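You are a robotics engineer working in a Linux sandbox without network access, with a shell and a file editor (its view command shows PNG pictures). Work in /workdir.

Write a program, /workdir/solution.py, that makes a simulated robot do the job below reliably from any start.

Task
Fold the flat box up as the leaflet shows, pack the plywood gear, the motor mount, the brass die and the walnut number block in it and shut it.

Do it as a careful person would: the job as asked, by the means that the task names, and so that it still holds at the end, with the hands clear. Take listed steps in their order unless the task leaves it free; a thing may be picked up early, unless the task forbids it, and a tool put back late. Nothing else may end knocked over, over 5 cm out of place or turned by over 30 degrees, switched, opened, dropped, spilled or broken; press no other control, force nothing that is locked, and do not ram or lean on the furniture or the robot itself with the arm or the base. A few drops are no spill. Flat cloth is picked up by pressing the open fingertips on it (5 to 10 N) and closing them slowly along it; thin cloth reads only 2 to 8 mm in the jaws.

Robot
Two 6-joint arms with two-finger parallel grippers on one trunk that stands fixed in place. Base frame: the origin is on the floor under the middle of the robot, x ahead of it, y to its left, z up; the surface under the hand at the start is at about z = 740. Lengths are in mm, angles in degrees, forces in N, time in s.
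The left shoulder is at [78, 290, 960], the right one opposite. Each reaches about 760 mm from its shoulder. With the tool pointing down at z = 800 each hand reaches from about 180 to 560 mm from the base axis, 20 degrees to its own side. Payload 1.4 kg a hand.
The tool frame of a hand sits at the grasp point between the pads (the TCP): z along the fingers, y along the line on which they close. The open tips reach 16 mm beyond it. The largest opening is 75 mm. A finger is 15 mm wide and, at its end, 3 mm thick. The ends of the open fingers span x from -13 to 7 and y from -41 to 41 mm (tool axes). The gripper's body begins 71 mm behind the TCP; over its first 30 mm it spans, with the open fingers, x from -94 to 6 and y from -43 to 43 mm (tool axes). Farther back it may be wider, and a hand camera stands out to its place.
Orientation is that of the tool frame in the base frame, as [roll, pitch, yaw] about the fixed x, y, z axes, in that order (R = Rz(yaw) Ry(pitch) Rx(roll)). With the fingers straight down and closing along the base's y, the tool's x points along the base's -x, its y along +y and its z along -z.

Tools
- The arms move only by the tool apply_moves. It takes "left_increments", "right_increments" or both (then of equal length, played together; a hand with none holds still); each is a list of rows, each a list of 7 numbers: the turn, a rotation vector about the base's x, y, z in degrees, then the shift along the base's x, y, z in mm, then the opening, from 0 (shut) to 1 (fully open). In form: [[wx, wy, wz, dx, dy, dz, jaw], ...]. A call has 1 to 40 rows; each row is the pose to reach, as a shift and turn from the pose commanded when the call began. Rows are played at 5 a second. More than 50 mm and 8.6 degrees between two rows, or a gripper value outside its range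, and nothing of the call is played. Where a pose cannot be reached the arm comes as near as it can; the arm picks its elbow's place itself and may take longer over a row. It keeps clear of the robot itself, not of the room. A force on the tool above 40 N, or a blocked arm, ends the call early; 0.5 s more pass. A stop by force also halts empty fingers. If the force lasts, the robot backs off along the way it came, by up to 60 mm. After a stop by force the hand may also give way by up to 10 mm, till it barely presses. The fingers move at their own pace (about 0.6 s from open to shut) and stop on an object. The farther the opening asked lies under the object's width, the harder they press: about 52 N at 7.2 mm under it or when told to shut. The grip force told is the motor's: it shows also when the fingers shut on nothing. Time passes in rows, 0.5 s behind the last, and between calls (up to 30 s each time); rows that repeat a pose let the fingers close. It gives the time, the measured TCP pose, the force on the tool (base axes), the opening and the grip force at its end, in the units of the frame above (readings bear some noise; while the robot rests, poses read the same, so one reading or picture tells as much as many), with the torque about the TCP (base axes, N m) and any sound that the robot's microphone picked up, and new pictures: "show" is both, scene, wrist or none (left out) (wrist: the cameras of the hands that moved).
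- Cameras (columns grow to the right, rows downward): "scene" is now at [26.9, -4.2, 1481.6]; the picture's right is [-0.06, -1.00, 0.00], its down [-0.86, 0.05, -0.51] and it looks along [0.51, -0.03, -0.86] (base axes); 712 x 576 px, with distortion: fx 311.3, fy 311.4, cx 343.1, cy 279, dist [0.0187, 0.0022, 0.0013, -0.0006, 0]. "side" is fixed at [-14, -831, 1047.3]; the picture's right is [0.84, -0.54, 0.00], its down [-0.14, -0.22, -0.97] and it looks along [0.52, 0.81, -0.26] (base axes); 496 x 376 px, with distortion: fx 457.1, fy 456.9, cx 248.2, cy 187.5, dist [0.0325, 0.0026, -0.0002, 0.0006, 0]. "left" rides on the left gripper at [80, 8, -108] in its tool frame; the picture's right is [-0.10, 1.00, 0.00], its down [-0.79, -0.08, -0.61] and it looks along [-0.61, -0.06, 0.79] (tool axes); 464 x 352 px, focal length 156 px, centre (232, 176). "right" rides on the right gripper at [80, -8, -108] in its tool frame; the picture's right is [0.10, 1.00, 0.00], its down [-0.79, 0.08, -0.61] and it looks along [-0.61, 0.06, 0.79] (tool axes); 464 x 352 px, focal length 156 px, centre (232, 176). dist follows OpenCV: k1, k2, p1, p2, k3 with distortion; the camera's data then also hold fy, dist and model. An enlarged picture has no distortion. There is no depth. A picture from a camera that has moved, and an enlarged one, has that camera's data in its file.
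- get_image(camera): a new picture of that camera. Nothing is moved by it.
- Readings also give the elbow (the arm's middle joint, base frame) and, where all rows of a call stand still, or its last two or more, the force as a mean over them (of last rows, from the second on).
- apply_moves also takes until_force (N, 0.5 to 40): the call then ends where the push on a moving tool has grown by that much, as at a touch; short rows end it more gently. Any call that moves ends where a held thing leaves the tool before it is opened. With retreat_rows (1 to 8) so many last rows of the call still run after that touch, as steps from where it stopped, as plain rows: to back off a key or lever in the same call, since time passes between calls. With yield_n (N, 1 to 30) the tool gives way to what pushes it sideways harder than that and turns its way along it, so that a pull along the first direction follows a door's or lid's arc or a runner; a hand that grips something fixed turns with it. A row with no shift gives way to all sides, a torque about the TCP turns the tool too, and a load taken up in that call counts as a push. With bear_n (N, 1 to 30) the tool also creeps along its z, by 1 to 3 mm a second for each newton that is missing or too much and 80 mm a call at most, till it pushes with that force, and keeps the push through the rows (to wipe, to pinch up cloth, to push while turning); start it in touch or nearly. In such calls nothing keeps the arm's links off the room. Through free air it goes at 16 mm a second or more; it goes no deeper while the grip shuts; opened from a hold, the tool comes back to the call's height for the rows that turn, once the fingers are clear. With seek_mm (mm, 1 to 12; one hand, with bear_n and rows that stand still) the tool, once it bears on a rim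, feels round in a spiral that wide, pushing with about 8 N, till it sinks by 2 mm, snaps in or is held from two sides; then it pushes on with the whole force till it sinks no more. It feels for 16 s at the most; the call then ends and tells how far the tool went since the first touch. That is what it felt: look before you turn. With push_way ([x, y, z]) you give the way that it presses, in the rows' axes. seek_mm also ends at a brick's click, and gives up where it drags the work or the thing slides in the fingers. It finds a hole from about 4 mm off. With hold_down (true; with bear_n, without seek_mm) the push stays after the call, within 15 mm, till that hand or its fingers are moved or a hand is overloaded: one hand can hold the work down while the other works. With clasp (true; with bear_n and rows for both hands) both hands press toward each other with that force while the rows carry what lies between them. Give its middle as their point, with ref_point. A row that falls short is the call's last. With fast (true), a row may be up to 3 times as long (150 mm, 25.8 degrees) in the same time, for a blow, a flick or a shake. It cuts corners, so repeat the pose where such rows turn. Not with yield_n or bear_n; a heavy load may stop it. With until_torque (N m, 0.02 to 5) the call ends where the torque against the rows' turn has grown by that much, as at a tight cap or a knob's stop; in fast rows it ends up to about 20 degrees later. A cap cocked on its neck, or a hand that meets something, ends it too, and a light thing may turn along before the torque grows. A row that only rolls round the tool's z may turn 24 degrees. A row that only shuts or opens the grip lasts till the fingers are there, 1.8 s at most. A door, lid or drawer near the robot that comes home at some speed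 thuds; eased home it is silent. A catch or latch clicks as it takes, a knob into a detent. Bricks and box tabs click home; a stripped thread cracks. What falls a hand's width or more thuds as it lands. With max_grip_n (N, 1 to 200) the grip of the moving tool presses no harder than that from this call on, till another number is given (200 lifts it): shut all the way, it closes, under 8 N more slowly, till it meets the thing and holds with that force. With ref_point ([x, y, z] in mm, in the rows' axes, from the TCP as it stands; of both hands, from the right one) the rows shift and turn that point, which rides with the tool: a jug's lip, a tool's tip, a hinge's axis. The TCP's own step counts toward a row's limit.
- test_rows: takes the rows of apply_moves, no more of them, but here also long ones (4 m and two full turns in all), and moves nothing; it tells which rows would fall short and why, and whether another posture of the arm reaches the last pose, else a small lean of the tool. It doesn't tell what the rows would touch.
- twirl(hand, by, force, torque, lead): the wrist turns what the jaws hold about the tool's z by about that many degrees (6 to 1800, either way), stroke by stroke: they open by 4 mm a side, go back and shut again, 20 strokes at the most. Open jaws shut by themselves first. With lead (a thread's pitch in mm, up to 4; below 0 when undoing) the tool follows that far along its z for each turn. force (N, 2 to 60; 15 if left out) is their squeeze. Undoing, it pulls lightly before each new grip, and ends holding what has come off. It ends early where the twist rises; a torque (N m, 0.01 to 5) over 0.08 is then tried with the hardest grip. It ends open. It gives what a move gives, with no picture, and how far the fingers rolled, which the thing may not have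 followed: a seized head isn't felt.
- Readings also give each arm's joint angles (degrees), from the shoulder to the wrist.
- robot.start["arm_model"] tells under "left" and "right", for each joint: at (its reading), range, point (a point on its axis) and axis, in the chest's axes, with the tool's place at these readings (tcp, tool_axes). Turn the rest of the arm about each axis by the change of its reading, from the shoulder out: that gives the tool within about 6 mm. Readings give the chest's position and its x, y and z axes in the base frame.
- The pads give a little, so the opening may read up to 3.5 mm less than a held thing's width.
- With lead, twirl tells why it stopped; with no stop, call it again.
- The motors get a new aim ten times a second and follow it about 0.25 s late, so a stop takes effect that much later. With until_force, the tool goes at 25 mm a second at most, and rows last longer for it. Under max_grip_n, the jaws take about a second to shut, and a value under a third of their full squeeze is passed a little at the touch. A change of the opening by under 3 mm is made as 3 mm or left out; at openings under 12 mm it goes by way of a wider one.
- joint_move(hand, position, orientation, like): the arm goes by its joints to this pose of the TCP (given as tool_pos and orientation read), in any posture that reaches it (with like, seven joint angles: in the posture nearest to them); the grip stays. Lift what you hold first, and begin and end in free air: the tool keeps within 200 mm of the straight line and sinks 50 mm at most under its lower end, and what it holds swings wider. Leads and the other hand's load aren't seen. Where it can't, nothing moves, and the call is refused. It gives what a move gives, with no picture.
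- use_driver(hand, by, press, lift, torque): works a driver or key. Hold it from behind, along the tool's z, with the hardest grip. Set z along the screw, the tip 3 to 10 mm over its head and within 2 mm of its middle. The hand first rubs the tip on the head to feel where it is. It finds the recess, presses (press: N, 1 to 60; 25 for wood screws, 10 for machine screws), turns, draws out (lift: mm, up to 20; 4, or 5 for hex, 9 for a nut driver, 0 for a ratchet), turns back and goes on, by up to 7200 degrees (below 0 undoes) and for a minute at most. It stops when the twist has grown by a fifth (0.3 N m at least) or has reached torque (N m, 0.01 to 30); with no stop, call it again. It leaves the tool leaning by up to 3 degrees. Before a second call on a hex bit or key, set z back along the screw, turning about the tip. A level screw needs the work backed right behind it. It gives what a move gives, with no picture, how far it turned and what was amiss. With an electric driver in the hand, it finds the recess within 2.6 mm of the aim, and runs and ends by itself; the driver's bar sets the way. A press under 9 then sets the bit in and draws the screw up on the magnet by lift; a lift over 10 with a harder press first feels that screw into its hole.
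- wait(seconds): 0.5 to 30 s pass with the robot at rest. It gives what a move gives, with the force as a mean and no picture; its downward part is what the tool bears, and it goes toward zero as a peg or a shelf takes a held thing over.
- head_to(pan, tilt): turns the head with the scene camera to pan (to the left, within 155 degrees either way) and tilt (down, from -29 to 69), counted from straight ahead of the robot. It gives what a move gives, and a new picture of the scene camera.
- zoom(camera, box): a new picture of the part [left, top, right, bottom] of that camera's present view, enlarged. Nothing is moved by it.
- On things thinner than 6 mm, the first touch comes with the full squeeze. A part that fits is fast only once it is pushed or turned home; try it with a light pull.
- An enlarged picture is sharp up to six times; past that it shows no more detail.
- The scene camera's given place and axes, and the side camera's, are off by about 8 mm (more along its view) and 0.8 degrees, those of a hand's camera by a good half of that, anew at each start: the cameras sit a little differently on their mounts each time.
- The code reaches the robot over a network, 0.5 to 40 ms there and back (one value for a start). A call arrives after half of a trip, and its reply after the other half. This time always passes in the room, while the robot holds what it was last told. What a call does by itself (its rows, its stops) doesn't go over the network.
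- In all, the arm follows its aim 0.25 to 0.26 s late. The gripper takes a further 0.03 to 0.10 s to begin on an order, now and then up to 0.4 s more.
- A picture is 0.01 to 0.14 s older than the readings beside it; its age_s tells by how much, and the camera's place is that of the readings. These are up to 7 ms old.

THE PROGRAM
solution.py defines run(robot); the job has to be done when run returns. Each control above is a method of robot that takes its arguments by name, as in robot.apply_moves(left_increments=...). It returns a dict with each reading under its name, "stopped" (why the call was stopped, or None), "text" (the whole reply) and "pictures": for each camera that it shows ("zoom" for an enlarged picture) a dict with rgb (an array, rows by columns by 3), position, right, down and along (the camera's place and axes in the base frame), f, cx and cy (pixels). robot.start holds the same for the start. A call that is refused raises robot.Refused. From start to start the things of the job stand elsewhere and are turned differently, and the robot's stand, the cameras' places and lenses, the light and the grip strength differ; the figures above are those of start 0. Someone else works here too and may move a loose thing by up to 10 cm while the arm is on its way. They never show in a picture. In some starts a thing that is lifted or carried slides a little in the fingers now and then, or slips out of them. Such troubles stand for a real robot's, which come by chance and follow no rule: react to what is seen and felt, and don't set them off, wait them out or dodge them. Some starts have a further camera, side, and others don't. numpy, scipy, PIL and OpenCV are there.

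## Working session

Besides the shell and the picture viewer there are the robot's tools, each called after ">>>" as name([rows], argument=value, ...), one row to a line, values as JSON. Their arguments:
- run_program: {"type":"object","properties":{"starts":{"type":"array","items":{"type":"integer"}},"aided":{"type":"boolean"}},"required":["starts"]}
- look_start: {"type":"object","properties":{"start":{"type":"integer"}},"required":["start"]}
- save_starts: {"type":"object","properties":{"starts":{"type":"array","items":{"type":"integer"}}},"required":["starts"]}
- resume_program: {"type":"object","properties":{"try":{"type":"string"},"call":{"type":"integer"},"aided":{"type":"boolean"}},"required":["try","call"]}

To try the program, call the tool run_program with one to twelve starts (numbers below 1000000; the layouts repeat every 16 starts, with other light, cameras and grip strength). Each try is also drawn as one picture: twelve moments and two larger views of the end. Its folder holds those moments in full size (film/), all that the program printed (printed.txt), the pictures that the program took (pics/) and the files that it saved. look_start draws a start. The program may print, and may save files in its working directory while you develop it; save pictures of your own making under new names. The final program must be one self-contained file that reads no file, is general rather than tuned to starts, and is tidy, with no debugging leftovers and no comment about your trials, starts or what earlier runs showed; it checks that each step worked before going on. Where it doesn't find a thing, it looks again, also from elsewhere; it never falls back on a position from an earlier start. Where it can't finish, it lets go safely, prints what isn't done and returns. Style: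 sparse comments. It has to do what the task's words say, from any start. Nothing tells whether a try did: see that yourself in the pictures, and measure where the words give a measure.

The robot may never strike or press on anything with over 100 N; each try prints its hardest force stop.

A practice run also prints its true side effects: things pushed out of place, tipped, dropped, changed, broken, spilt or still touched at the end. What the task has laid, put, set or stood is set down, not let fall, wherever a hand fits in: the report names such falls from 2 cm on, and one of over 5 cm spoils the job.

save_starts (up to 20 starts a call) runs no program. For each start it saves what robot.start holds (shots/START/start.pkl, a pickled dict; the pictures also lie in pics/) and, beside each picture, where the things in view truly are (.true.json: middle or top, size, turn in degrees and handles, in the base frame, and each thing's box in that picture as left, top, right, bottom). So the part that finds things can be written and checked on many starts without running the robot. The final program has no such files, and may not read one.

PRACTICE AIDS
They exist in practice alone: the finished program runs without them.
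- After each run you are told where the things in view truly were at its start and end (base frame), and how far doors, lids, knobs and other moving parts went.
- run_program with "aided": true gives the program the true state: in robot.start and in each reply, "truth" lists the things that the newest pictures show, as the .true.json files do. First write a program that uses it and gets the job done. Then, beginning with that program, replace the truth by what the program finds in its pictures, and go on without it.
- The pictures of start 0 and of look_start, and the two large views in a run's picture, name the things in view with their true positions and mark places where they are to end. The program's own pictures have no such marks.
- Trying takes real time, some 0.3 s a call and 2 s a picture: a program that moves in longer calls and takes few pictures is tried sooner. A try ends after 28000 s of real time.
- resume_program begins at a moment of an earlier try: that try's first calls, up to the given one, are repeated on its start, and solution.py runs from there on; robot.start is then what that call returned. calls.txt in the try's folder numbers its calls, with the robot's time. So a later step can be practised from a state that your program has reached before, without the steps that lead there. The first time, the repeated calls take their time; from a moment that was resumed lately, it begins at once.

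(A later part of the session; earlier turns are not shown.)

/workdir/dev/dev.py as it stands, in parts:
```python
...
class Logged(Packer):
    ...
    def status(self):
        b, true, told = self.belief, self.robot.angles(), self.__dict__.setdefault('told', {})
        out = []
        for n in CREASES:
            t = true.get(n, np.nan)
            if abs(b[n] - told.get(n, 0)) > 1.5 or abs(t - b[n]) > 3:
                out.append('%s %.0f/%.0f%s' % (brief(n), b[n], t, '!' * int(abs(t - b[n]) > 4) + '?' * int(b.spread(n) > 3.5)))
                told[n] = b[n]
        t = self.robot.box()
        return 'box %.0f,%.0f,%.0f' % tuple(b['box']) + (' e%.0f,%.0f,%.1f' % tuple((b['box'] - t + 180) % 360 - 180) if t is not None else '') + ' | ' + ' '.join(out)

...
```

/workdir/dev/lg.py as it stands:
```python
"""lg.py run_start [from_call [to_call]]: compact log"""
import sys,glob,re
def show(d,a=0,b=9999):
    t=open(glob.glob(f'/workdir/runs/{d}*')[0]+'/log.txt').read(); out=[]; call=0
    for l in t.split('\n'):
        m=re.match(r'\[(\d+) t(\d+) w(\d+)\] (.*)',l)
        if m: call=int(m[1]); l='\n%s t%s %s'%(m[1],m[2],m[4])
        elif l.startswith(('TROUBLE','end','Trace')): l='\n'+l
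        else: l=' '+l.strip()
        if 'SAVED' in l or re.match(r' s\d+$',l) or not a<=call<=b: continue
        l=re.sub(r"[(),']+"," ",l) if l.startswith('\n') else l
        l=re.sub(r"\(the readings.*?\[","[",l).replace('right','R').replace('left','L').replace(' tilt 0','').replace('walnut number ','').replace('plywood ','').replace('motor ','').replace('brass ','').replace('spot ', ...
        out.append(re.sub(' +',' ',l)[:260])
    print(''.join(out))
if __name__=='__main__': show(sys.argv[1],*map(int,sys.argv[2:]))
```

>>> run_program(starts=[30,24,18,22,21,20], aided=true)

```text
start 30: the program ran to its end; ended at 1416 s after 593 calls; force stops 1, the hardest at 40 N; side effects: none; picture: runs/065_start30/film.png
truly, at the start (base frame, mm): flat box middle [325.0, -154.0, 741.0], turned 123.0 degrees; plywood gear middle [702.0, 155.0, 749.0], turned 101.0 degrees; flat box inside top [324.0, -155.0, 743.0], turned 123.0 degrees; motor mount middle [558.0, -33.0, 748.0], turned 109.0 degrees; brass die middle [504.0, 60.0, 748.0], turned 18.0 degrees; walnut number block middle [713.0, -9.0, 749.0], turned 27.0 degrees; flat box back wall middle [236.0, -213.0, 741.0], turned to -0.0 degrees (shut 90.0, open 0.0); flat box right side middle [264.0, -60.0, 741.0], turned to -0.0 degrees (shut 90.0, open 0.0); flat box right back ear middle [175.0, -119.0, 741.0], turned to 0.0 degrees (shut 90.0, open 0.0); flat box front wall middle [415.0, -96.0, 741.0], turned to -0.0 degrees (shut 90.0, open 0.0); flat box left side middle [387.0, -248.0, 741.0], turned to 0.0 degrees (shut 90.0, open 0.0); flat box left back ear middle [297.0, -306.0, 741.0], turned to 0.0 degrees (shut 90.0, open 0.0); flat box wall top middle [439.0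, -80.0, 741.0], turned to -0.0 degrees (shut 90.0, open 0.0); flat box right front ear middle [354.0, -2.0, 741.0], turned to -0.0 degrees (shut 90.0, open 0.0); flat box left front ear middle [477.0, -189.0, 741.0], turned to -0.0 degrees (shut 90.0, open 0.0); flat box inner wall middle [463.0, -64.0, 741.0], turned to -0.0 degrees (shut 90.0, open 0.0)
truly, at the end (base frame, mm): flat box middle [362.0, -63.0, 741.0], turned 168.0 degrees; plywood gear middle [702.0, 155.0, 749.0], turned 101.0 degrees; flat box inside top [361.0, -64.0, 743.0], turned 168.0 degrees; motor mount middle [382.0, -98.0, 751.0], turned -102.0 degrees; brass die middle [325.0, -95.0, 751.0], turned -28.0 degrees; walnut number block middle [330.0, -28.0, 752.0], turned 79.0 degrees; flat box lid flap middle [316.0, -286.0, 895.0], turned to 70.6 degrees (shut 90.0, open 0.0); flat box left lid wing middle [411.0, -244.0, 842.0], turned to 82.6 degrees (shut 90.0, open 0.0); flat box lid middle [326.0, -237.0, 825.0], turned to 0.2 degrees (shut 90.0, open 0.0); flat box right lid wing middle [245.0, -210.0, 842.0], turned to 81.4 degrees (shut 90.0, open 0.0); flat box left back ear middle [403.0, -153.0, 768.0], turned to 86.1 degrees (shut 90.0, open 0.0); flat box back wall middle [341.0, -162.0, 758.0], turned to 41.0 degrees (shut 90.0, open 0.0); box leaflet middle [613.0, -401.0, 873.0], turned -134.0 degrees; flat box right back ear middle [288.0, -130.0, 768.0], turned to 84.8 degrees (shut 90.0, open 0.0); flat box left side middle [447.0, -80.0, 767.0], turned to 88.6 degrees (shut 90.0, open 0.0); carriage middle [594.0, 163.0, 754.0], turned -124.0 degrees
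truly, parts that move: flat box back wall turns from 90 (shut) to 0 (open) degrees: -0 at the start, -0.1 to 90.5 on the way, 41 at the end; flat box right side turns from 90 (shut) to 0 (open) degrees: -0 at the start, -0 to 134.4 on the way, 88.6 at the end; flat box right back ear turns from 90 (shut) to 0 (open) degrees: 0 at the start, -0.5 to 144.6 on the way, 84.8 at the end; flat box front wall turns from 90 (shut) to 0 (open) degrees: -0 at the start, -0.2 to 91.6 on the way, 89.6 at the end; flat box left side turns from 90 (shut) to 0 (open) degrees: 0 at the start, 0 to 141.2 on the way, 88.6 at the end; flat box left back ear turns from 90 (shut) to 0 (open) degrees: 0 at the start, -10.7 to 148 on the way, 86.1 at the end; flat box wall top turns from 90 (shut) to 0 (open) degrees: -0 at the start, -0.1 to 80.4 on the way, 78.4 at the end; flat box right front ear turns from 90 (shut) to 0 (open) degrees: -0 at the start, -0.5 to 147 on the way, 89.6 at the end
trouble the plywood gear can not be reached

start 24: the program ran to its end; ended at 1219 s after 551 calls; force stops 1, the hardest at 40 N; side effects: parts box front is still touched; parts box inner is still touched; picture: runs/065_start24/film.png
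truly, at the start (base frame, mm): flat box middle [261.0, 62.0, 741.0], turned -172.0 degrees; plywood gear middle [343.0, 376.0, 749.0], turned -27.0 degrees; flat box inside top [262.0, 61.0, 743.0], turned -172.0 degrees; motor mount middle [551.0, 526.0, 748.0], turned 84.0 degrees; brass die middle [356.0, 568.0, 748.0], turned -124.0 degrees; walnut number block middle [534.0, 392.0, 749.0], turned -13.0 degrees; flat box back wall middle [276.0, -44.0, 741.0], turned to -0.0 degrees (shut 90.0, open 0.0); flat box left side middle [372.0, 77.0, 741.0], turned to 0.0 degrees (shut 90.0, open 0.0); flat box right side middle [150.0, 47.0, 741.0], turned to -0.0 degrees (shut 90.0, open 0.0); flat box inner wall middle [239.0, 225.0, 741.0], turned to -0.0 degrees (shut 90.0, open 0.0); flat box left back ear middle [387.0, -28.0, 741.0], turned to 0.0 degrees (shut 90.0, open 0.0); flat box right back ear middle [165.0, -59.0, 741.0], turned to 0.0 degrees (shut 90.0, open 0.0); flat box front wall middle [247.0, 169.0, 741.0], turned to -0.0 degrees (shut 90.0, open 0.0); flat box wall top middle [243.0, 197.0, 741.0], turned to -0.0 degrees (shut 90.0, open 0.0); flat box left front ear middle [358.0, 184.0, 741.0], turned to -0.0 degrees (shut 90.0, open 0.0); flat box lid middle [290.0, -145.0, 741.0], turned to 0.0 degrees (shut 90.0, open 0.0)
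truly, at the end (base frame, mm): flat box middle [406.0, 255.0, 947.0], turned -174.0 degrees; plywood gear middle [343.0, 376.0, 749.0], turned -27.0 degrees; flat box inside top [407.0, 253.0, 948.0], turned -174.0 degrees; motor mount middle [551.0, 526.0, 748.0], turned 84.0 degrees; brass die middle [356.0, 568.0, 748.0], turned -124.0 degrees; walnut number block middle [534.0, 392.0, 749.0], turned -13.0 degrees; flat box right front ear middle [350.0, 328.0, 988.0], turned to 90.0 degrees (shut 90.0, open 0.0); flat box wall top middle [412.0, 333.0, 999.0], turned to 60.1 degrees (shut 90.0, open 0.0); flat box inner wall middle [406.0, 330.0, 976.0], turned to 119.4 degrees (shut 90.0, open 0.0); flat box front wall middle [405.0, 336.0, 973.0], turned to 90.5 degrees (shut 90.0, open 0.0); flat box left front ear middle [461.0, 339.0, 959.0], turned to 90.0 degrees (shut 90.0, open 0.0); flat box right side middle [329.0, 247.0, 994.0], turned to 88.0 degrees (shut 90.0, open 0.0); flat box lid flap middle [402.0, -16.0, 826.0], turned to 1.4 degrees (shut 90.0, open 0.0); flat box left side middle [497.0, 264.0, 950.0], turned to 88.0 degrees (shut 90.0, open 0.0); flat box right back ear middle [364.0, 169.0, 986.0], turned to 83.6 degrees (shut 90.0, open 0.0); flat box left back ear middle [477.0, 188.0, 957.0], turned to 100.2 degrees (shut 90.0, open 0.0)
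truly, parts that move: flat box back wall turns from 90 (shut) to 0 (open) degrees: -0 at the start, -53.6 to 0.5 on the way, -33.6 at the end; flat box left side turns from 90 (shut) to 0 (open) degrees: 0 at the start, 0 to 139 on the way, 88 at the end; flat box right side turns from 90 (shut) to 0 (open) degrees: -0 at the start, -0 to 135.8 on the way, 88 at the end; flat box inner wall turns from 90 (shut) to 0 (open) degrees: -0 at the start, -0.1 to 125 on the way, 119.4 at the end; flat box left back ear turns from 90 (shut) to 0 (open) degrees: 0 at the start, -6.6 to 167.8 on the way, 100.2 at the end; flat box right back ear turns from 90 (shut) to 0 (open) degrees: 0 at the start, -2.6 to 146.4 on the way, 83.6 at the end; flat box front wall turns from 90 (shut) to 0 (open) degrees: -0 at the start, -0.2 to 92 on the way, 90.5 at the end; flat box wall top turns from 90 (shut) to 0 (open) degrees: -0 at the start, -4.7 to 64.9 on the way, 60.1 at the end
trouble 1.158918103393264 is not a number from 0 to 1
exception

start 18: the program ran to its end; ended at 1426 s after 588 calls; force stops 0; side effects: none; picture: runs/065_start18/film.png
truly, at the start (base frame, mm): flat box middle [268.0, -203.0, 741.0], turned 160.0 degrees; plywood gear middle [465.0, -12.0, 749.0], turned -94.0 degrees; flat box inside top [267.0, -205.0, 743.0], turned 160.0 degrees; motor mount middle [577.0, 38.0, 748.0], turned 51.0 degrees; brass die middle [614.0, 110.0, 748.0], turned -97.0 degrees; walnut number block middle [670.0, 26.0, 749.0], turned -101.0 degrees; flat box left side middle [373.0, -242.0, 741.0], turned to 0.0 degrees (shut 90.0, open 0.0); flat box left back ear middle [336.0, -342.0, 741.0], turned to 0.0 degrees (shut 90.0, open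 0.0); box leaflet middle [525.0, -403.0, 873.0], turned -127.0 degrees; flat box left front ear middle [410.0, -141.0, 741.0], turned to -0.0 degrees (shut 90.0, open 0.0); flat box back wall middle [231.0, -304.0, 741.0], turned to -0.0 degrees (shut 90.0, open 0.0); flat box inner wall middle [325.0, -49.0, 741.0], turned to -0.0 degrees (shut 90.0, open 0.0); flat box front wall middle [305.0, -103.0, 741.0], turned to -0.0 degrees (shut 90.0, open 0.0); flat box wall top middle [315.0, -76.0, 741.0], turned to -0.0 degrees (shut 90.0, open 0.0); carriage middle [523.0, 163.0, 754.0], turned -124.0 degrees; flat box left lid wing middle [290.0, -438.0, 741.0], turned to 0.0 degrees (shut 90.0, open 0.0)
truly, at the end (base frame, mm): flat box middle [444.0, -127.0, 741.0], turned -151.0 degrees; plywood gear middle [321.0, -637.0, 749.0], turned 149.0 degrees; flat box inside top [444.0, -129.0, 743.0], turned -151.0 degrees; motor mount middle [577.0, 38.0, 748.0], turned 51.0 degrees; brass die middle [614.0, 110.0, 748.0], turned -97.0 degrees; walnut number block middle [451.0, 183.0, 749.0], turned -113.0 degrees; flat box right lid wing middle [451.0, -353.0, 794.0], turned to -1.2 degrees (shut 90.0, open 0.0); flat box right back ear middle [421.0, -233.0, 776.0], turned to 82.8 degrees (shut 90.0, open 0.0); flat box lid middle [539.0, -301.0, 793.0], turned to 5.5 degrees (shut 90.0, open 0.0); flat box lid flap middle [581.0, -378.0, 837.0], turned to 1.5 degrees (shut 90.0, open 0.0); flat box right side middle [359.0, -174.0, 765.0], turned to 67.1 degrees (shut 90.0, open 0.0); flat box back wall middle [494.0, -220.0, 751.0], turned to 20.6 degrees (shut 90.0, open 0.0); carriage middle [523.0, 163.0, 754.0], turned -124.0 degrees; box leaflet middle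 [632.0, -434.0, 873.0], turned -135.0 degrees; flat box right front ear middle [344.0, -89.0, 776.0], turned to 84.4 degrees (shut 90.0, open 0.0); flat box left back ear middle [545.0, -165.0, 776.0], turned to 82.9 degrees (shut 90.0, open 0.0)
truly, parts that move: flat box left side turns from 90 (shut) to 0 (open) degrees: 0 at the start, 0 to 134.4 on the way, 65.6 at the end; flat box left back ear turns from 90 (shut) to 0 (open) degrees: 0 at the start, -1.1 to 147.5 on the way, 82.9 at the end; flat box left front ear turns from 90 (shut) to 0 (open) degrees: -0 at the start, -1.1 to 142.7 on the way, 81.6 at the end; flat box back wall turns from 90 (shut) to 0 (open) degrees: -0 at the start, -17.9 to 40.1 on the way, 20.6 at the end; flat box inner wall turns from 90 (shut) to 0 (open) degrees: -0 at the start, -5.1 to 124.2 on the way, 15.2 at the end; flat box front wall turns from 90 (shut) to 0 (open) degrees: -0 at the start, -0.2 to 91.1 on the way, 30.7 at the end; flat box wall top turns from 90 (shut) to 0 (open) degrees: -0 at the start, -3.4 to 59.3 on the way, 10.4 at the end; flat box left lid wing turns from 90 (shut) to 0 (open) degrees: 0 at the start, 0 to 1.4 on the way, 1.3 at the end
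trouble a pose is out of reach

start 22: the program ran to its end; ended at 899 s after 347 calls; force stops 0; side effects: parts box front is still touched; parts box roll is still touched; parts box inner is still touched; parts box does not stay where it was left; picture: runs/065_start22/film.png
truly, at the start (base frame, mm): flat box middle [341.0, -128.0, 741.0], turned 126.0 degrees; plywood gear middle [436.0, 114.0, 749.0], turned -122.0 degrees; flat box inside top [340.0, -129.0, 743.0], turned 126.0 degrees; motor mount middle [688.0, 167.0, 748.0], turned 15.0 degrees; brass die middle [526.0, 166.0, 748.0], turned 120.0 degrees; walnut number block middle [611.0, 50.0, 749.0], turned 145.0 degrees; flat box right side middle [276.0, -37.0, 741.0], turned to 0.0 degrees (shut 90.0, open 0.0); flat box right back ear middle [190.0, -99.0, 741.0], turned to 0.0 degrees (shut 90.0, open 0.0); flat box right front ear middle [364.0, 25.0, 741.0], turned to -0.0 degrees (shut 90.0, open 0.0); flat box back wall middle [254.0, -191.0, 741.0], turned to -0.0 degrees (shut 90.0, open 0.0); flat box right lid wing middle [109.0, -169.0, 741.0], turned to 0.0 degrees (shut 90.0, open 0.0); flat box front wall middle [429.0, -66.0, 741.0], turned to -0.0 degrees (shut 90.0, open 0.0); flat box lid middle [171.0, -250.0, 741.0], turned to 0.0 degrees (shut 90.0, open 0.0); flat box left side middle [407.0, -220.0, 741.0], turned to 0.0 degrees (shut 90.0, open 0.0); flat box wall top middle [452.0, -49.0, 741.0], turned to -0.0 degrees (shut 90.0, open 0.0); flat box left back ear middle [320.0, -281.0, 741.0], turned to 0.0 degrees (shut 90.0, open 0.0)
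truly, at the end (base frame, mm): flat box middle [382.0, 277.0, 937.0], turned -175.0 degrees; plywood gear middle [571.0, -149.0, 749.0], turned -85.0 degrees; flat box inside top [382.0, 275.0, 938.0], turned -175.0 degrees; motor mount middle [688.0, 167.0, 748.0], turned 15.0 degrees; brass die middle [613.0, 352.0, 748.0], turned 119.0 degrees; walnut number block middle [611.0, 50.0, 749.0], turned 145.0 degrees; flat box inner wall middle [389.0, 337.0, 997.0], turned to 122.5 degrees (shut 90.0, open 0.0); flat box wall top middle [389.0, 359.0, 1005.0], turned to -4.1 degrees (shut 90.0, open 0.0); flat box front wall middle [383.0, 358.0, 977.0], turned to 78.5 degrees (shut 90.0, open 0.0); flat box right front ear middle [327.0, 344.0, 989.0], turned to 88.6 degrees (shut 90.0, open 0.0); flat box left front ear middle [440.0, 355.0, 964.0], turned to 88.6 degrees (shut 90.0, open 0.0); flat box right side middle [303.0, 264.0, 980.0], turned to 88.3 degrees (shut 90.0, open 0.0); flat box left side middle [472.0, 281.0, 943.0], turned to 88.3 degrees (shut 90.0, open 0.0); flat box right back ear middle [335.0, 187.0, 961.0], turned to 84.2 degrees (shut 90.0, open 0.0); flat box left back ear middle [450.0, 195.0, 935.0], turned to 77.6 degrees (shut 90.0, open 0.0); flat box back wall middle [388.0, 171.0, 917.0], turned to -1.9 degrees (shut 90.0, open 0.0)
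truly, parts that move: flat box right side turns from 90 (shut) to 0 (open) degrees: 0 at the start, 0 to 140.6 on the way, 88.3 at the end; flat box right back ear turns from 90 (shut) to 0 (open) degrees: 0 at the start, -9.3 to 145.7 on the way, 84.2 at the end; flat box right front ear turns from 90 (shut) to 0 (open) degrees: -0 at the start, -9.1 to 149.6 on the way, 88.6 at the end; flat box back wall turns from 90 (shut) to 0 (open) degrees: -0 at the start, -1.9 to 3.9 on the way, -1.9 at the end; flat box right lid wing turns from 90 (shut) to 0 (open) degrees: 0 at the start, 0 to 0.2 on the way, 0.2 at the end; flat box front wall turns from 90 (shut) to 0 (open) degrees: -0 at the start, -0.4 to 91.1 on the way, 78.5 at the end; flat box lid turns from 90 (shut) to 0 (open) degrees: 0 at the start, -0.2 to 0 on the way, -0.2 at the end; flat box left side turns from 90 (shut) to 0 (open) degrees: 0 at the start, 0 to 140.8 on the way, 88.3 at the end
trouble there is no place where the hands can get at the box

start 21: the program ran to its end; ended at 1267 s after 466 calls; force stops 1, the hardest at 40 N; side effects: none; picture: runs/065_start21/film.png
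truly, at the start (base frame, mm): flat box middle [392.0, -136.0, 741.0], turned 124.0 degrees; plywood gear middle [508.0, 93.0, 749.0], turned 35.0 degrees; flat box inside top [390.0, -137.0, 743.0], turned 124.0 degrees; motor mount middle [684.0, 187.0, 748.0], turned 57.0 degrees; brass die middle [739.0, 56.0, 748.0], turned -24.0 degrees; walnut number block middle [600.0, 122.0, 749.0], turned 131.0 degrees; flat box back wall middle [302.0, -195.0, 741.0], turned to -0.0 degrees (shut 90.0, open 0.0); flat box left side middle [454.0, -229.0, 741.0], turned to 0.0 degrees (shut 90.0, open 0.0); flat box right side middle [329.0, -43.0, 741.0], turned to 0.0 degrees (shut 90.0, open 0.0); flat box left back ear middle [365.0, -288.0, 741.0], turned to 0.0 degrees (shut 90.0, open 0.0); flat box right back ear middle [241.0, -102.0, 741.0], turned to 0.0 degrees (shut 90.0, open 0.0); flat box front wall middle [481.0, -76.0, 741.0], turned to -0.0 degrees (shut 90.0, open 0.0); flat box right front ear middle [419.0, 17.0, 741.0], turned to -0.0 degrees (shut 90.0, open 0.0); flat box lid middle [218.0, -252.0, 741.0], turned to 0.0 degrees (shut 90.0, open 0.0); flat box wall top middle [505.0, -60.0, 741.0], turned to -0.0 degrees (shut 90.0, open 0.0); flat box left front ear middle [543.0, -170.0, 741.0], turned to -0.0 degrees (shut 90.0, open 0.0)
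truly, at the end (base frame, mm): flat box middle [387.0, -72.0, 741.0], turned 160.0 degrees; plywood gear middle [322.0, -554.0, 749.0], turned 82.0 degrees; flat box inside top [386.0, -73.0, 743.0], turned 160.0 degrees; motor mount middle [451.0, 177.0, 748.0], turned 88.0 degrees; brass die middle [722.0, 75.0, 748.0], turned -30.0 degrees; walnut number block middle [600.0, 122.0, 749.0], turned 131.0 degrees; flat box lid flap middle [291.0, -331.0, 822.0], turned to 72.8 degrees (shut 90.0, open 0.0); flat box left lid wing middle [397.0, -290.0, 799.0], turned to 80.0 degrees (shut 90.0, open 0.0); flat box lid middle [316.0, -263.0, 779.0], turned to -0.9 degrees (shut 90.0, open 0.0); box leaflet middle [550.0, -368.0, 873.0], turned -144.0 degrees; flat box right lid wing middle [237.0, -231.0, 799.0], turned to 81.2 degrees (shut 90.0, open 0.0); flat box left back ear middle [422.0, -172.0, 775.0], turned to 82.8 degrees (shut 90.0, open 0.0); flat box back wall middle [350.0, -171.0, 749.0], turned to 17.7 degrees (shut 90.0, open 0.0); flat box right back ear middle [299.0, -125.0, 772.0], turned to 84.8 degrees (shut 90.0, open 0.0); flat box left side middle [476.0, -104.0, 766.0], turned to 71.1 degrees (shut 90.0, open 0.0); carriage middle [559.0, 198.0, 754.0], turned -124.0 degrees
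truly, parts that move: flat box back wall turns from 90 (shut) to 0 (open) degrees: -0 at the start, -0.3 to 52.6 on the way, 17.7 at the end; flat box left side turns from 90 (shut) to 0 (open) degrees: 0 at the start, 0 to 141.1 on the way, 71.1 at the end; flat box right side turns from 90 (shut) to 0 (open) degrees: 0 at the start, 0 to 140.8 on the way, 79.2 at the end; flat box left back ear turns from 90 (shut) to 0 (open) degrees: 0 at the start, -10.4 to 140.2 on the way, 82.8 at the end; flat box right back ear turns from 90 (shut) to 0 (open) degrees: 0 at the start, -9.7 to 147.8 on the way, 84.8 at the end; flat box front wall turns from 90 (shut) to 0 (open) degrees: -0 at the start, -0.6 to 33.4 on the way, 11.9 at the end; flat box right front ear turns from 90 (shut) to 0 (open) degrees: -0 at the start, -9.5 to 146.9 on the way, 84.4 at the end; flat box lid turns from 90 (shut) to 0 (open) degrees: 0 at the start, -0.9 to 12.2 on the way, -0.9 at the end
trouble there is no place where the hands can get at the box

start 20: the program ran to its end; ended at 1108 s after 403 calls; force stops 0; side effects: parts box front is still touched; parts box inner is still touched; picture: runs/065_start20/film.png
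truly, at the start (base frame, mm): flat box middle [263.0, -170.0, 741.0], turned 140.0 degrees; plywood gear middle [624.0, -113.0, 749.0], turned 99.0 degrees; flat box inside top [262.0, -171.0, 743.0], turned 140.0 degrees; motor mount middle [544.0, 0.0, 748.0], turned -147.0 degrees; brass die middle [555.0, -229.0, 748.0], turned -13.0 degrees; walnut number block middle [715.0, -1.0, 749.0], turned 55.0 degrees; flat box right front ear middle [246.0, -16.0, 741.0], turned to -0.0 degrees (shut 90.0, open 0.0); flat box inner wall middle [368.0, -44.0, 741.0], turned to -0.0 degrees (shut 90.0, open 0.0); flat box wall top middle [350.0, -66.0, 741.0], turned to -0.0 degrees (shut 90.0, open 0.0); flat box front wall middle [332.0, -88.0, 741.0], turned to -0.0 degrees (shut 90.0, open 0.0); flat box right side middle [177.0, -98.0, 741.0], turned to -0.0 degrees (shut 90.0, open 0.0); flat box left side middle [349.0, -242.0, 741.0], turned to 0.0 degrees (shut 90.0, open 0.0); flat box left back ear middle [280.0, -324.0, 741.0], turned to 0.0 degrees (shut 90.0, open 0.0); flat box back wall middle [194.0, -252.0, 741.0], turned to -0.0 degrees (shut 90.0, open 0.0); flat box left front ear middle [418.0, -159.0, 741.0], turned to -0.0 degrees (shut 90.0, open 0.0); carriage middle [523.0, 92.0, 754.0], turned -124.0 degrees
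truly, at the end (base frame, mm): flat box middle [335.0, 251.0, 1091.0], turned -174.0 degrees; plywood gear middle [624.0, -113.0, 749.0], turned 99.0 degrees; flat box inside top [336.0, 250.0, 1093.0], turned -174.0 degrees; motor mount middle [266.0, -567.0, 748.0], turned 56.0 degrees; brass die middle [555.0, -229.0, 748.0], turned -13.0 degrees; walnut number block middle [599.0, 52.0, 749.0], turned 54.0 degrees; flat box inner wall middle [335.0, 326.0, 1122.0], turned to 120.2 degrees (shut 90.0, open 0.0); flat box wall top middle [341.0, 329.0, 1144.0], turned to 57.8 degrees (shut 90.0, open 0.0); flat box front wall middle [334.0, 332.0, 1118.0], turned to 90.5 degrees (shut 90.0, open 0.0); flat box right front ear middle [278.0, 323.0, 1133.0], turned to 90.0 degrees (shut 90.0, open 0.0); flat box left front ear middle [390.0, 335.0, 1105.0], turned to 90.0 degrees (shut 90.0, open 0.0); flat box right side middle [258.0, 243.0, 1138.0], turned to 87.9 degrees (shut 90.0, open 0.0); flat box left side middle [426.0, 260.0, 1095.0], turned to 87.9 degrees (shut 90.0, open 0.0); flat box left back ear middle [407.0, 177.0, 1100.0], turned to 84.8 degrees (shut 90.0, open 0.0); flat box back wall middle [346.0, 145.0, 1088.0], turned to -1.3 degrees (shut 90.0, open 0.0); flat box right back ear middle [251.0, 140.0, 1139.0], turned to -36.1 degrees (shut 90.0, open 0.0)
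truly, parts that move: flat box right front ear turns from 90 (shut) to 0 (open) degrees: -0 at the start, -6 to 145.9 on the way, 90 at the end; flat box inner wall turns from 90 (shut) to 0 (open) degrees: -0 at the start, -1.4 to 122.9 on the way, 120.2 at the end; flat box wall top turns from 90 (shut) to 0 (open) degrees: -0 at the start, -0.1 to 59.5 on the way, 57.8 at the end; flat box front wall turns from 90 (shut) to 0 (open) degrees: -0 at the start, -2.5 to 91.6 on the way, 90.5 at the end; flat box right side turns from 90 (shut) to 0 (open) degrees: -0 at the start, -0 to 138.7 on the way, 87.9 at the end; flat box left side turns from 90 (shut) to 0 (open) degrees: 0 at the start, 0 to 141.2 on the way, 87.9 at the end; flat box left back ear turns from 90 (shut) to 0 (open) degrees: 0 at the start, -10.8 to 146.6 on the way, 84.8 at the end; flat box back wall turns from 90 (shut) to 0 (open) degrees: -0 at the start, -5.8 to 1.3 on the way, -1.3 at the end
trouble stopped in row 6 (right hand): the arm was blocked; the commanded pose is now the measured one
```

```bash
cd /workdir/dev; python3 lg.py 065_start30 | cut -c1-300
```

```text
 locate True [ 327.2 -155.2 33.6] [ 325. -154. 33.]
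46 t117 surveyed 330 -155 33 e5 -1 -0.2 | leaflet 540 -340 gear 706 151 mount 562 -35 die 508 55 block 714 -16 8018 609 182
47 t117 s46 prise side+ R 13 13 m53 g0 329,-153,33 e4,-0,0.0 |
56 t151 s55 prise side+ R 13 13 m61 g1 329,-153,33 e4,-0,0.1 | s+ 12/11
66 t173 s65 prise side+ R 13 13 m71 g0 331,-158,32 e5,-1,-0.6 | s+ 24/26
74 t191 s73 prise side+ R 15 15 m79 g0 333,-164,32 e5,-1,-0.3 | s+ 35/36
82 t207 s81 bend side+ R 4 4 m87 g0 332,-169,31 e4,-0,-0.3 | s+ 81/79
90 t232 s89 prise side- R 15 15 m95 g0 333,-171,31 e4,-1,-0.4 | s- 10/11
98 t249 s97 prise side- R 15 15 m104 g0 328,-165,31 e4,-0,-0.5 | s- 25/26
107 t266 s106 prise side- R 16 16 m113 g0 323,-161,32 e4,-1,-0.7 | s- 36/37
116 t282 s115 bend side- R 14 14 m121 g0 323,-163,33 e4,-1,-0.6 | s- 84/83
123 t306 relocate prise top  places 43s [(158, 16), (158, 16), (158, 16), (155, 16)]
124 t306 transfer die R 7 8 False @126 R die [508. 56.] e4,-4,0 @134 R die [ 563. -201.] e4,-3,0
135 t357 transfer mount R 6 5 False @137 R mount [560. -36.] e2,-3,-1 @145 R mount [ 353. -559.] e0,-1,0
146 t380 rake block R 2 @148 R block [713. -12.] e0,-3,-1 @150 R block [658. 14.] e2,-3,0
151 t416 rake block L 16 @155 L block [653. 10.] e-3,-7,-4 @157 L block [598. -3.] e-5,-8,-4
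158 t442 transfer block R 2 4 False @161 R block [603. 0.] e0,-5,0 @169 R block [ 436. -646.] e-1,3,-1
170 t475 s123 carry [400. -80.] 74.0 R 16 27 m176 g0 403,-81,74 e4,-2,-0.4 |
179 t503 s178 prise top L 2 -6 m185 g0 402,-81,74 e4,-2,-0.3 | front -3/-0 top 7/1!
188 t524 s187 prise top L 2 -6 m193 g0 402,-80,74 e4,-1,-0.1 | front -1/-0 top 10/4! inner -1/3! s+ 79/79
196 t540 s195 prise top L 1 -7 m201 g0 401,-79,74 e4,-1,-0.8 | top 14/5! inner -0/7!
204 t555 s203 prise top L 2 -6 m209 g0 401,-78,74 e4,-1,-0.7 | front 1/-0 top 14/6! inner 0/12!
212 t571 s211 sweep back_ear+ R 15 30 m221 g0 401,-78,74 e4,-1,-0.7 | top 14/6! inner 0/12! s+ 74/74 be+ 86/84
224 t608 s223 sweep back_ear- R 10 25 m233 g0 401,-79,74 e4,-2,-0.8 | top 15/6! inner 1/12! s- 77/76 be- 78/78
236 t644 s235 sweep back_ear- R 17 31 m245 g0 401,-79,74 e4,-2,-0.7 | top 15/6! inner 1/12! s- 74/74 be- 85/86
248 t678 s247 sweep front_ear+ L 15 31 m258 g0 401,-79,74 e4,-2,-0.7 | top 15/6! inner 1/12! fe+ 86/85
261 t717 s260 straighten side+ R 16 16 m265 g0 398,-75,75 e4,-2,-0.1 | top 15/6! inner 1/12! s+ 80/80
268 t735 s267 sweep front_ear- L 7 21 m277 g0 399,-75,75 e4,-2,-0.1 | top 15/6! inner 1/12! s- 76/75 fe- 85/85
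280 t777 s279 straighten side+ R 17 17 m284 g0 395,-73,76 e4,-2,-0.5 | top 15/6! inner 2/12!
287 t796 s286 straighten side- R 13 13 m290 g0 400,-74,76 e4,-2,-0.3 | top 14/6! inner 2/12! s- 84/84
293 t809 s292 roll front L 10 17 >> 341 heard: click, click m343 g0 391,-71,77 e4,-2,-0.2 | front 90/90 top 76/79 inner 99/100 s+ 88/89 fe+ 86/90 s- 90/89 fe- 86/90
346 t886 s345 prise flap R 16 16 m351 g0 390,-67,77 e3,-2,-0.0 | flap 21/22 fe+ 86/90 fe- 86/90
354 t908 s353 prise flap R 16 16 m360 g0 390,-63,77 e4,-2,0.0 | flap 38/38 fe+ 86/90 fe- 86/90
363 t924 s362 bend flap R 14 14 m369 g0 385,-67,78 e4,-1,-0.2 | flap 84/83 fe+ 86/90 fe- 86/90
372 t950 s371 prise wing+ R 5 5 m377 g0 383,-68,77 e4,-2,-0.7 | top 76/79 fe+ 86/90 w+ 3/3 fe- 86/90
380 t970 s379 prise wing+ R 5 5 m385 g0 380,-68,77 e4,-2,-0.4 | top 75/79 fe+ 86/90 w+ 9/10 fe- 86/90
388 t986 s387 prise wing+ R 2 2 m393 g0 383,-66,77 e4,-2,0.1 | top 75/79! fe+ 86/90 w+ 15/18 fe- 86/90
396 t1003 s395 prise wing+ R 5 5 m401 g0 387,-66,78 e4,-2,-0.4 | top 74/79! s+ 90/89 fe+ 86/90 w+ 27/28 fe- 86/90
404 t1020 s403 prise wing+ R 10 10 MISHAP the is not as it was ['prise', 'arrive'] m408 g0 388,-66,78 e5,-2,-0.5 | top 74/79! fe+ 86/90 be+ 1/83! fe- 86/90
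411 t1031 s410 bend wing+ R 5 5 m416 g0 388,-67,78 e5,-2,0.1 | top 74/79! fe+ 86/90 be+ 1/83! w+ 80/79 fe- 86/90
419 t1056 s418 bend wing+ R 14 10 m424 g0 383,-67,78 e5,-2,-0.2 | top 74/78! fe+ 86/90 be+ 1/83! w+ 82/82 fe- 86/90
427 t1082 s426 prise wing- R 16 16 >> 430 stop r 8 (R hand): 40 N MISHAP stop r 8 (R hand): 40 N ['prise', 'follow', 'play', 'send', 'send'] m432 g0 381,-67,78 e3,-2,-0.0 | top 74/78! fe+ 86/90 be+ 82/83 fe- 86/90
435 t1093 s434 prise wing- R 16 16 m441 g0 380,-67,78 e4,-2,0.3 | top 74/78! fe+ 86/90 fe- 86/90 w- 8/10
444 t1107 s443 prise wing- R 16 16 m449 g1 372,-65,78 e4,-2,-0.4 | top 74/78! fe+ 86/90 fe- 86/90 w- 22/22
454 t1124 s453 prise wing- R 16 16 m459 g1 365,-63,77 e5,-2,-0.6 | top 74/78! fe+ 86/90 fe- 86/90 w- 35/35
464 t1142 s463 bend wing- R 12 12 m469 g0 366,-63,78 e5,-1,-0.1 | top 74/78! fe+ 86/90 fe- 86/90 w- 83/83
472 t1166 s471 lift back R -0 14 m482 g0 366,-63,78 e5,-1,0.1 | top 74/78 back 16/17 lid 0/11! flap 72/71
485 t1196 s484 sweep back R 1 17 >> 491 the L forearm leant on something, up to 5 N >> 492 the L forearm leant on something, up to 5 N >> 493 the L forearm leant on something, up to 5 N m494 g0 366,-64,78 e4,-1,-0.0 | top 74/78! back 40/41
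496 t1233 pack
497 t1233 transfer mount R 13 16 True @499 R mount [ 354. -559.] e1,-1,0 >> 504 heard: thud MISHAP stop r 17 (R hand): the held thing L the tool; the commanded pose is now the measured one ['transfer', 'go', '<lambda>', 'try_go', 'play', 'send', 'send'] m504 g0 365,-64,78 e3,-1,0.0 | top 74/78 fe- 8
507 t1254 transfer mount R -3 -3 True @510 R mount no @511 scene mount no MISHAP the mount is not where it was ['transfer', 'close_in'] m511 g0 365,-63,78 e3,-0,0.1 | top 75/78 s- 87/89 fe- 87/90 @514 scene mount no @518 scene mount [ 412. -426.] e2,-2,0
518 t1272 transfer mount R -3 -3 True @520 R mount no @521 scene mount no MISHAP the mount is not where it was ['transfer', 'close_in'] m523 g0 365,-63,78 e3,0,0.1 | front 92/90 top 75/78 w+ 83/81 fe- 86/90 @526 scene mount [ 411. -427.] e1,-3,0
526 t1279 transfer mount R -3 -2 True @528 R mount no @529 scene mount no MISHAP the mount is not where it was ['transfer', 'close_in'] m529 g0 365,-63,78 e3,0,0.2 | top 75/78 fe- 86/90 @532 scene mount no @535 scene mount [ 412. -426.] e2,-2,0
535 t1290 transfer mount R -3 -2 True @537 R mount no @538 scene mount no MISHAP the mount is not where it was ['transfer', 'close_in'] m538 g0 365,-63,78 e3,0,0.1 | top 75/78 fe- 86/90 @541 scene mount no @544 scene mount [ 412. -426.] e2,-2,0
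544 t1302 transfer mount R 4 -3 True @546 R mount [ 411. -425.] e1,-1,0 @555 R mount [ 385. -100.] e3,-2,-0
556 t1327 transfer block R 9 13 True @558 R block [ 435. -646.] e-2,3,-1 @568 R block [333. -30.] e3,-2,1
569 t1362 transfer die R 6 16 True @571 R die [ 564. -199.] e5,-1,0 MISHAP the die is not in the jaws ['transfer'] m575 g0 366,-64,78 e4,-1,-0.0 | top 75/78 fe- 86/90 @578 scene die [ 627. -155.] e-1,-12,0
578 t1378 transfer die R 6 5 True @580 R die [ 628. -148.] e0,-5,0 @589 R die [328. -95.] e3,-0,0
TROUBLE the gear can not be reached [ pack pack ]
end 1415.7 { back : 41 s+ : 89 be+ : 85 front : 90 s- : 89 be- : 86 top : 78 fe+ : 90 fe- : 90 inner : 101 w- : 83 lid : 0 w+ : 81 flap : 71} 
```

```bash
cd /workdir/dev; sed -i 's/abs(t - b\[n\]) > 3:/abs(t - b[n]) > 5.5:/' dev.py; for s in 24 18; do python3 lg.py 065_start$s | sed -E 's/ [0-9]+,-?[0-9]+,-?[0-9]+ e-?[0-9]+,-?[0-9]+,-?[0-9.]+ \|//' | cut -c1-260; done
```

```text
 locate True [241.1 79.1 97.2] [ 261. 62. -262.] fit refused 15 R
47 t123 surveyed 256 64 98 e-5 2 -0.4 | leaflet 570 113 gear 339 377 mount 547 525 die 353 568 block 530 392 8018 246 488 9018 428 -526
48 t123 s47 prise side- L 15 15 m53 g0 s- 18/20
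56 t153 s55 prise side- L 15 15 m61 g0 s- 32/32
64 t170 s63 bend side- L 16 8 m69 g0 s- 67/68
72 t193 s71 bend side- L 15 3 m77 g0 s- 82/82
80 t218 no way for [ prise side+ ]
80 t218 relocate prise side+  places 42s [(179, 17), (178, 17), (178, 17), (177, 17)]
81 t218 s80 carry [380. -60.] 80.0 R 14 27 m87 g0
90 t272 s89 prise side+ R 9 9 m95 g1 s+ 23/22
100 t295 s99 prise side+ R 9 9 m105 g0 s+ 39/39
108 t314 s107 bend side+ R 14 6 m113 g0 s+ 72/72
116 t339 s115 bend side+ R 13 5 m121 g0 s+ 80/80
124 t364 no way for [ prise top ]
124 t364 relocate prise top  places 44s [(163, 16), (161, 16), (161, 16), (159, 16)]
126 t364 s125 prise top L 4 -4 m132 g0 top 9/3! inner 1/7!
135 t414 s134 prise top L 3 -5 m140 g0 top 14/4! inner 1/13!
143 t430 s142 prise top L 4 -4 m148 g0 top 17/4! inner 2/19!
151 t447 s150 sweep back_ear+ R 15 31 m160 g0 top 19/4! inner 3/19! s+ 75/75 be+ 86/85
163 t482 s162 sweep back_ear- R 14 29 m172 g0 top 19/4! inner 4/19! s- 77/77 be- 86/86
175 t518 s174 sweep front_ear+ L 15 31 m185 g0 top 19/5! inner 4/19! fe+ 86/85
188 t561 s187 sweep front_ear- L 12 21 m197 g0 top 19/5! inner 4/19! s- 73/73 fe- 85/85
200 t599 s199 straighten side- R 14 14 m203 g0 top 19/5! inner 4/19! s- 82/83
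206 t611 s205 straighten side+ R 16 16 m210 g0 top 19/5! inner 4/19! s+ 81/81
213 t624 s212 roll front L 10 15 fit refused 252 R locate True [356. -69.7 83.3] [361. -71. 84.] >> 259 R hand : row 1 (row 1: the arm would meet the other arm; short by 6.0 mm and 1.0 degrees) MISHAP a pose is out of reach ['roll', 'press_home', 'follow', 'pl
280 t728 no way for [ roll front ]
280 t728 relocate roll front  places 31s [(119, 10), (116, 10), (113, 10), (112, 10)]
281 t728 s280 carry [400. -60.] 80.0 R 16 27 m287 g0 front 52/52 top 50/34! inner 56/72! be+ 87/84 be- 81/81
290 t788 s289 straighten side+ L 15 15 m294 g0 top 50/34! inner 56/72!
297 t807 s296 roll front L 9 4 MISHAP the front wall does not roll over ['roll'] m326 g0 front 49/52 top 43/16! inner 43/72!
329 t853 s328 roll front L 12 21 fit refused 355 R locate True [383.8 -59.8 81.9] [389. -61. 82.] >> 361 R hand : row 1 (row 1: the arm would meet the other arm; short by 12.0 mm and 2.0 degrees) MISHAP a pose is out of reach ['roll', 'press_home', 'follow', '
373 t924 s372 roll front L 16 11 fit refused 376 R locate True [393.6 4.1 79.3] [393. -16. 79.] fit refused 376 R MISHAP the is not as it was ['roll', 'pin', 'arrive'] >> 378 stop r 4 (R hand): 40 N m380 g2 front 52/52 top 60/33! inner 73/72 s+ 81/80 be+ 87/84
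388 t968 s387 roll front L 14 12 MISHAP the front wall does not roll over ['roll'] m420 g1 front 50/52 top 48/24! inner 50/72! be+ 88/84
425 t1033 s424 roll front L 13 23 fit refused 455 R locate True [379.7 -16.8 80.9] [385. -18. 81.] >> 459 R hand : row 1 (row 1: the arm would meet the other arm; short by 31.0 mm and 4.0 degrees) MISHAP a pose is out of reach ['roll', 'press_home', 'follow', 
484 t1122 s483 sweep back_ear- R 11 27 fit refused 486 L fit refused 487 scene locate False [376.3 -16.2 81.3] [ 378. -63. -265.] fit refused 486 L MISHAP the is not as it was ['sweep', 'pin', 'arrive'] fit refused 488 R fit refused 489 scene locate False [376
499 t1149 s498 prise side- R 9 9 fit refused 504 R fit refused 505 scene locate False [378.1 -12.4 81.3] [ 405. 263. -264.] fit refused 504 R MISHAP the is not as it was ['prise', 'arrive'] fit refused 508 R fit refused 509 scene locate False [378.1 -12.4 81.3
523 t1183 s522 prise side- R 8 8 fit refused 525 R fit refused 526 scene locate False [378.1 -12.4 81.3] [392. 58. 74.] fit refused 525 R MISHAP the is not as it was ['prise', 'arrive'] fit refused 529 R fit refused 530 scene locate False [379.5 -8.8 81.8] [39
545 t1209 s544 straighten side+ R 15 15
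TROUBLE 1.158918103393264 is not a number from 0 to 1 [ fold_up take take attempt attempt straighten arrive go <lambda> try_go play send send call call _answer ] olution.py", line 2566, in staged worker.leave() ~~~~~~~~~~~~^^ File "solution.py", line 1256, in 
 locate True [ 263.6 -196.3 68.2] [ 268. -203. 70.]
46 t116 surveyed 277 -199 71 e9 4 0.5 | s- 2/0 leaflet 459 -337 gear 471 -6 mount 581 44 die 617 117 block 673 35 8018 528 171
47 t116 s46 prise side- R 15 15 m53 g0 s- 15/15
56 t147 s55 prise side- R 15 15 m61 g0 s- 26/28
64 t164 s63 prise side- R 16 16 m69 g0 s- 37/36
72 t180 s71 bend side- R 16 8 m77 g0 s- 70/70
80 t203 s79 bend side- R 14 2 m85 g0 s- 79/79
88 t227 no way for [ prise side+ ]
88 t227 relocate prise side+  places 192s [(119, 11), (119, 11), (119, 11), (119, 11)]
89 t227 transfer gear R 9 10 False @91 R gear [468. -7.] e3,5,0 @99 R gear [ 536. -105.] e4,8,0
100 t278 rake block R 8 @102 R block no @103 scene block [673. 35.] e3,9,1 @105 R block [638. 32.] e-5,11,-1
106 t297 s88 carry [360. -40.] 74.0 R 15  m111 g0
114 t314 s113 prise side+ R 10 10 m119 g0 s+ 4/0
122 t331 s121 prise side+ R 9 9 m127 g0
130 t347 s129 prise side+ R 12 8 m135 g1 s+ 15/15
140 t368 s139 prise side+ R 12 8 m145 g1 s+ 33/31
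150 t395 s149 bend side+ R 15 7 m155 g0 s+ 70/69
158 t421 s157 bend side+ R 4 4 m163 g0 s+ 83/83
166 t446 s165 prise top L 6 -2 m172 g0 top 12/4! inner -0/5!
175 t466 no way for [ prise top ]
175 t466 relocate prise top  places 111s [(96, 9), (94, 9), (94, 9), (93, 9)]
177 t466 s176 prise top L 6 -2 m182 g0 top 12/4! inner 1/10!
185 t513 s184 prise top L 6 -2 m190 g0 top 13/4! inner 1/15!
193 t530 s192 prise top L 4 -4 m198 g0 top 19/5! inner 1/20!
201 t548 s200 sweep back_ear+ R -0 13 m210 g0 top 20/5! inner 2/20! s+ 76/76 be+ 86/84
213 t584 s212 sweep back_ear- R 14 29 m222 g0 top 21/5! inner 3/20! s- 74/74 be- 87/85
225 t621 s224 straighten side- R 15 15 m229 g0 top 22/5! inner 4/20! s- 79/79
232 t641 s231 sweep front_ear+ L 15 30 m241 g3 top 21/5! inner 4/20! fe+ 86/85
250 t698 s249 sweep front_ear- L 11 23 m259 g1 top 21/5! inner 4/20! s+ 78/77 be+ 87/84 s- 72/72 fe- 83/82
264 t746 s263 straighten side- R 15 15 m267 g0 top 20/5! inner 4/20! be+ 87/84 s- 79/80
270 t760 s269 straighten side+ L 16 16 m273 g0 top 21/5! inner 4/20! s+ 84/84 be+ 87/84
276 t775 s275 roll front L 10 12 fit refused 314 R locate True [310.6 -39.9 76.8] [305. -44. 76.] fit refused 325 L locate True [282.2 -13.4 74.7] [280. -17. 73.] fit refused 325 L fit refused 331 L locate True [280.8 -10.4 80.7] [282. -22. 80.] fit refused 33
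341 t881 no way for [ roll front ]
341 t881 relocate roll front  places 20s [(117, 10), (112, 10), (111, 10), (111, 10)]
342 t881 transfer block L -8 -3 False @345 L block [641. 34.] e-2,13,1 @353 L block [414. 136.] e-0,8,-0
354 t926 transfer block L 14 12 False @356 L block [416. 132.] e2,4,-0 @364 L block [452. 186.] e1,3,1
366 t946 no way for [ roll front ]
366 t946 relocate roll front  places 40s [(124, 10), (111, 10), (110, 10), (109, 10)]
367 t946 s366 carry [400. -80.] 68.0 R 15 25 MISHAP the is not as it was ['carry', 'arrive'] fit refused 372 scene locate True [301.4 -23. 66.6] [293. -31. 65.] m370 g0 front 56/52! top 49/33! inner 49/72! back 3/-4! lid -0/3 s+ 84/84 be+ 87/83 s- 80/80
374 t985 no way for [ roll front ]
374 t985 relocate roll front  places 60s [(130, 10), (130, 10), (82, 3), (82, 3)]
375 t985 transfer gear R 8 7 False @377 R gear [ 537. -105.] e5,8,0 @385 R gear [ 340. -631.] e19,6,0
386 t1041 s374 carry [ 420. -140.] 56.0 R 15  m391 g0 front 50/46! top 51/34! inner 49/71! back 3/-4! lid -1/3! be+ 87/83 be- 85/85
394 t1057 s393 roll front L 10 20 MISHAP the front wall does not roll over ['roll'] m425 g0 top 73/15! inner 95/71! back 1/-3! be+ 87/83 be- 83/85
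428 t1101 s427 roll front L 9 20 fit refused 453 R locate True [ 422.3 -138.1 57.2] [ 414. -146. 56.] fit refused 453 R m464 g0 front 74/51! top 45/11! inner 42/22! back 1/-4! s+ 79/79 be+ 87/83 s- 76/74
467 t1164 s466 straighten side+ R 16 16 fit refused 472 R locate True [ 406. -157.6 58.9] [ 396. -165. 58.] MISHAP the is not as it was ['straighten', 'arrive'] fit refused 474 R locate True [ 405.6 -157.5 58.9] [ 396. -165. 58.] fit refused 474 R m473 g0 fron
477 t1174 s476 straighten side+ R 18 18 m480 g0 front 75/48! top 48/11! inner 45/22! back 1/-3 s+ 83/84 be+ 87/83
483 t1186 s482 straighten side- R 18 18 m486 g0 front 77/48! top 50/11! inner 47/22! back 1/-3 be+ 85/83 s- 79/80
489 t1195 s488 roll front L 4 10 fit refused 530 scene fit refused 531 scene locate False [ 398.4 -160.4 61.3] [ 380. -181. 60.] fit refused 530 scene fit refused 534 L fit refused 535 scene locate False [ 398.4 -160.4 61.3] [ 492. -148. -241.] fit refused 534
536 t1265 s535 roll front L 11 9 fit refused 538 R fit refused 539 scene locate False [ 398.3 -160.6 61.3] [ 478. -161. -242.] fit refused 538 R fit refused 542 L fit refused 543 scene locate False [ 398.3 -160.6 61.3] [ 447. -127. -241.] fit refused 542 L MIS
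558 t1333 s557 sweep back_ear+ R 13 16 fit refused 563 L fit refused 564 scene locate False [ 397.5 -160.3 61.2] [ 444. -127. -241.] fit refused 563 L MISHAP the is not as it was ['sweep', 'pin', 'arrive'] fit refused 565 R fit refused 566 scene locate False [
TROUBLE a pose is out of reach [ fold_up take take attempt attempt measure measure glance try_go play send send ]
end 1425.7 { s- : 66 be- : 83 fe- : 82 back : 21 inner : 15 front : 31 top : 10 w- : 1 lid : 6 flap : 2 be+ : 83 s+ : 67 fe+ : 84 w+ : -1} 
```

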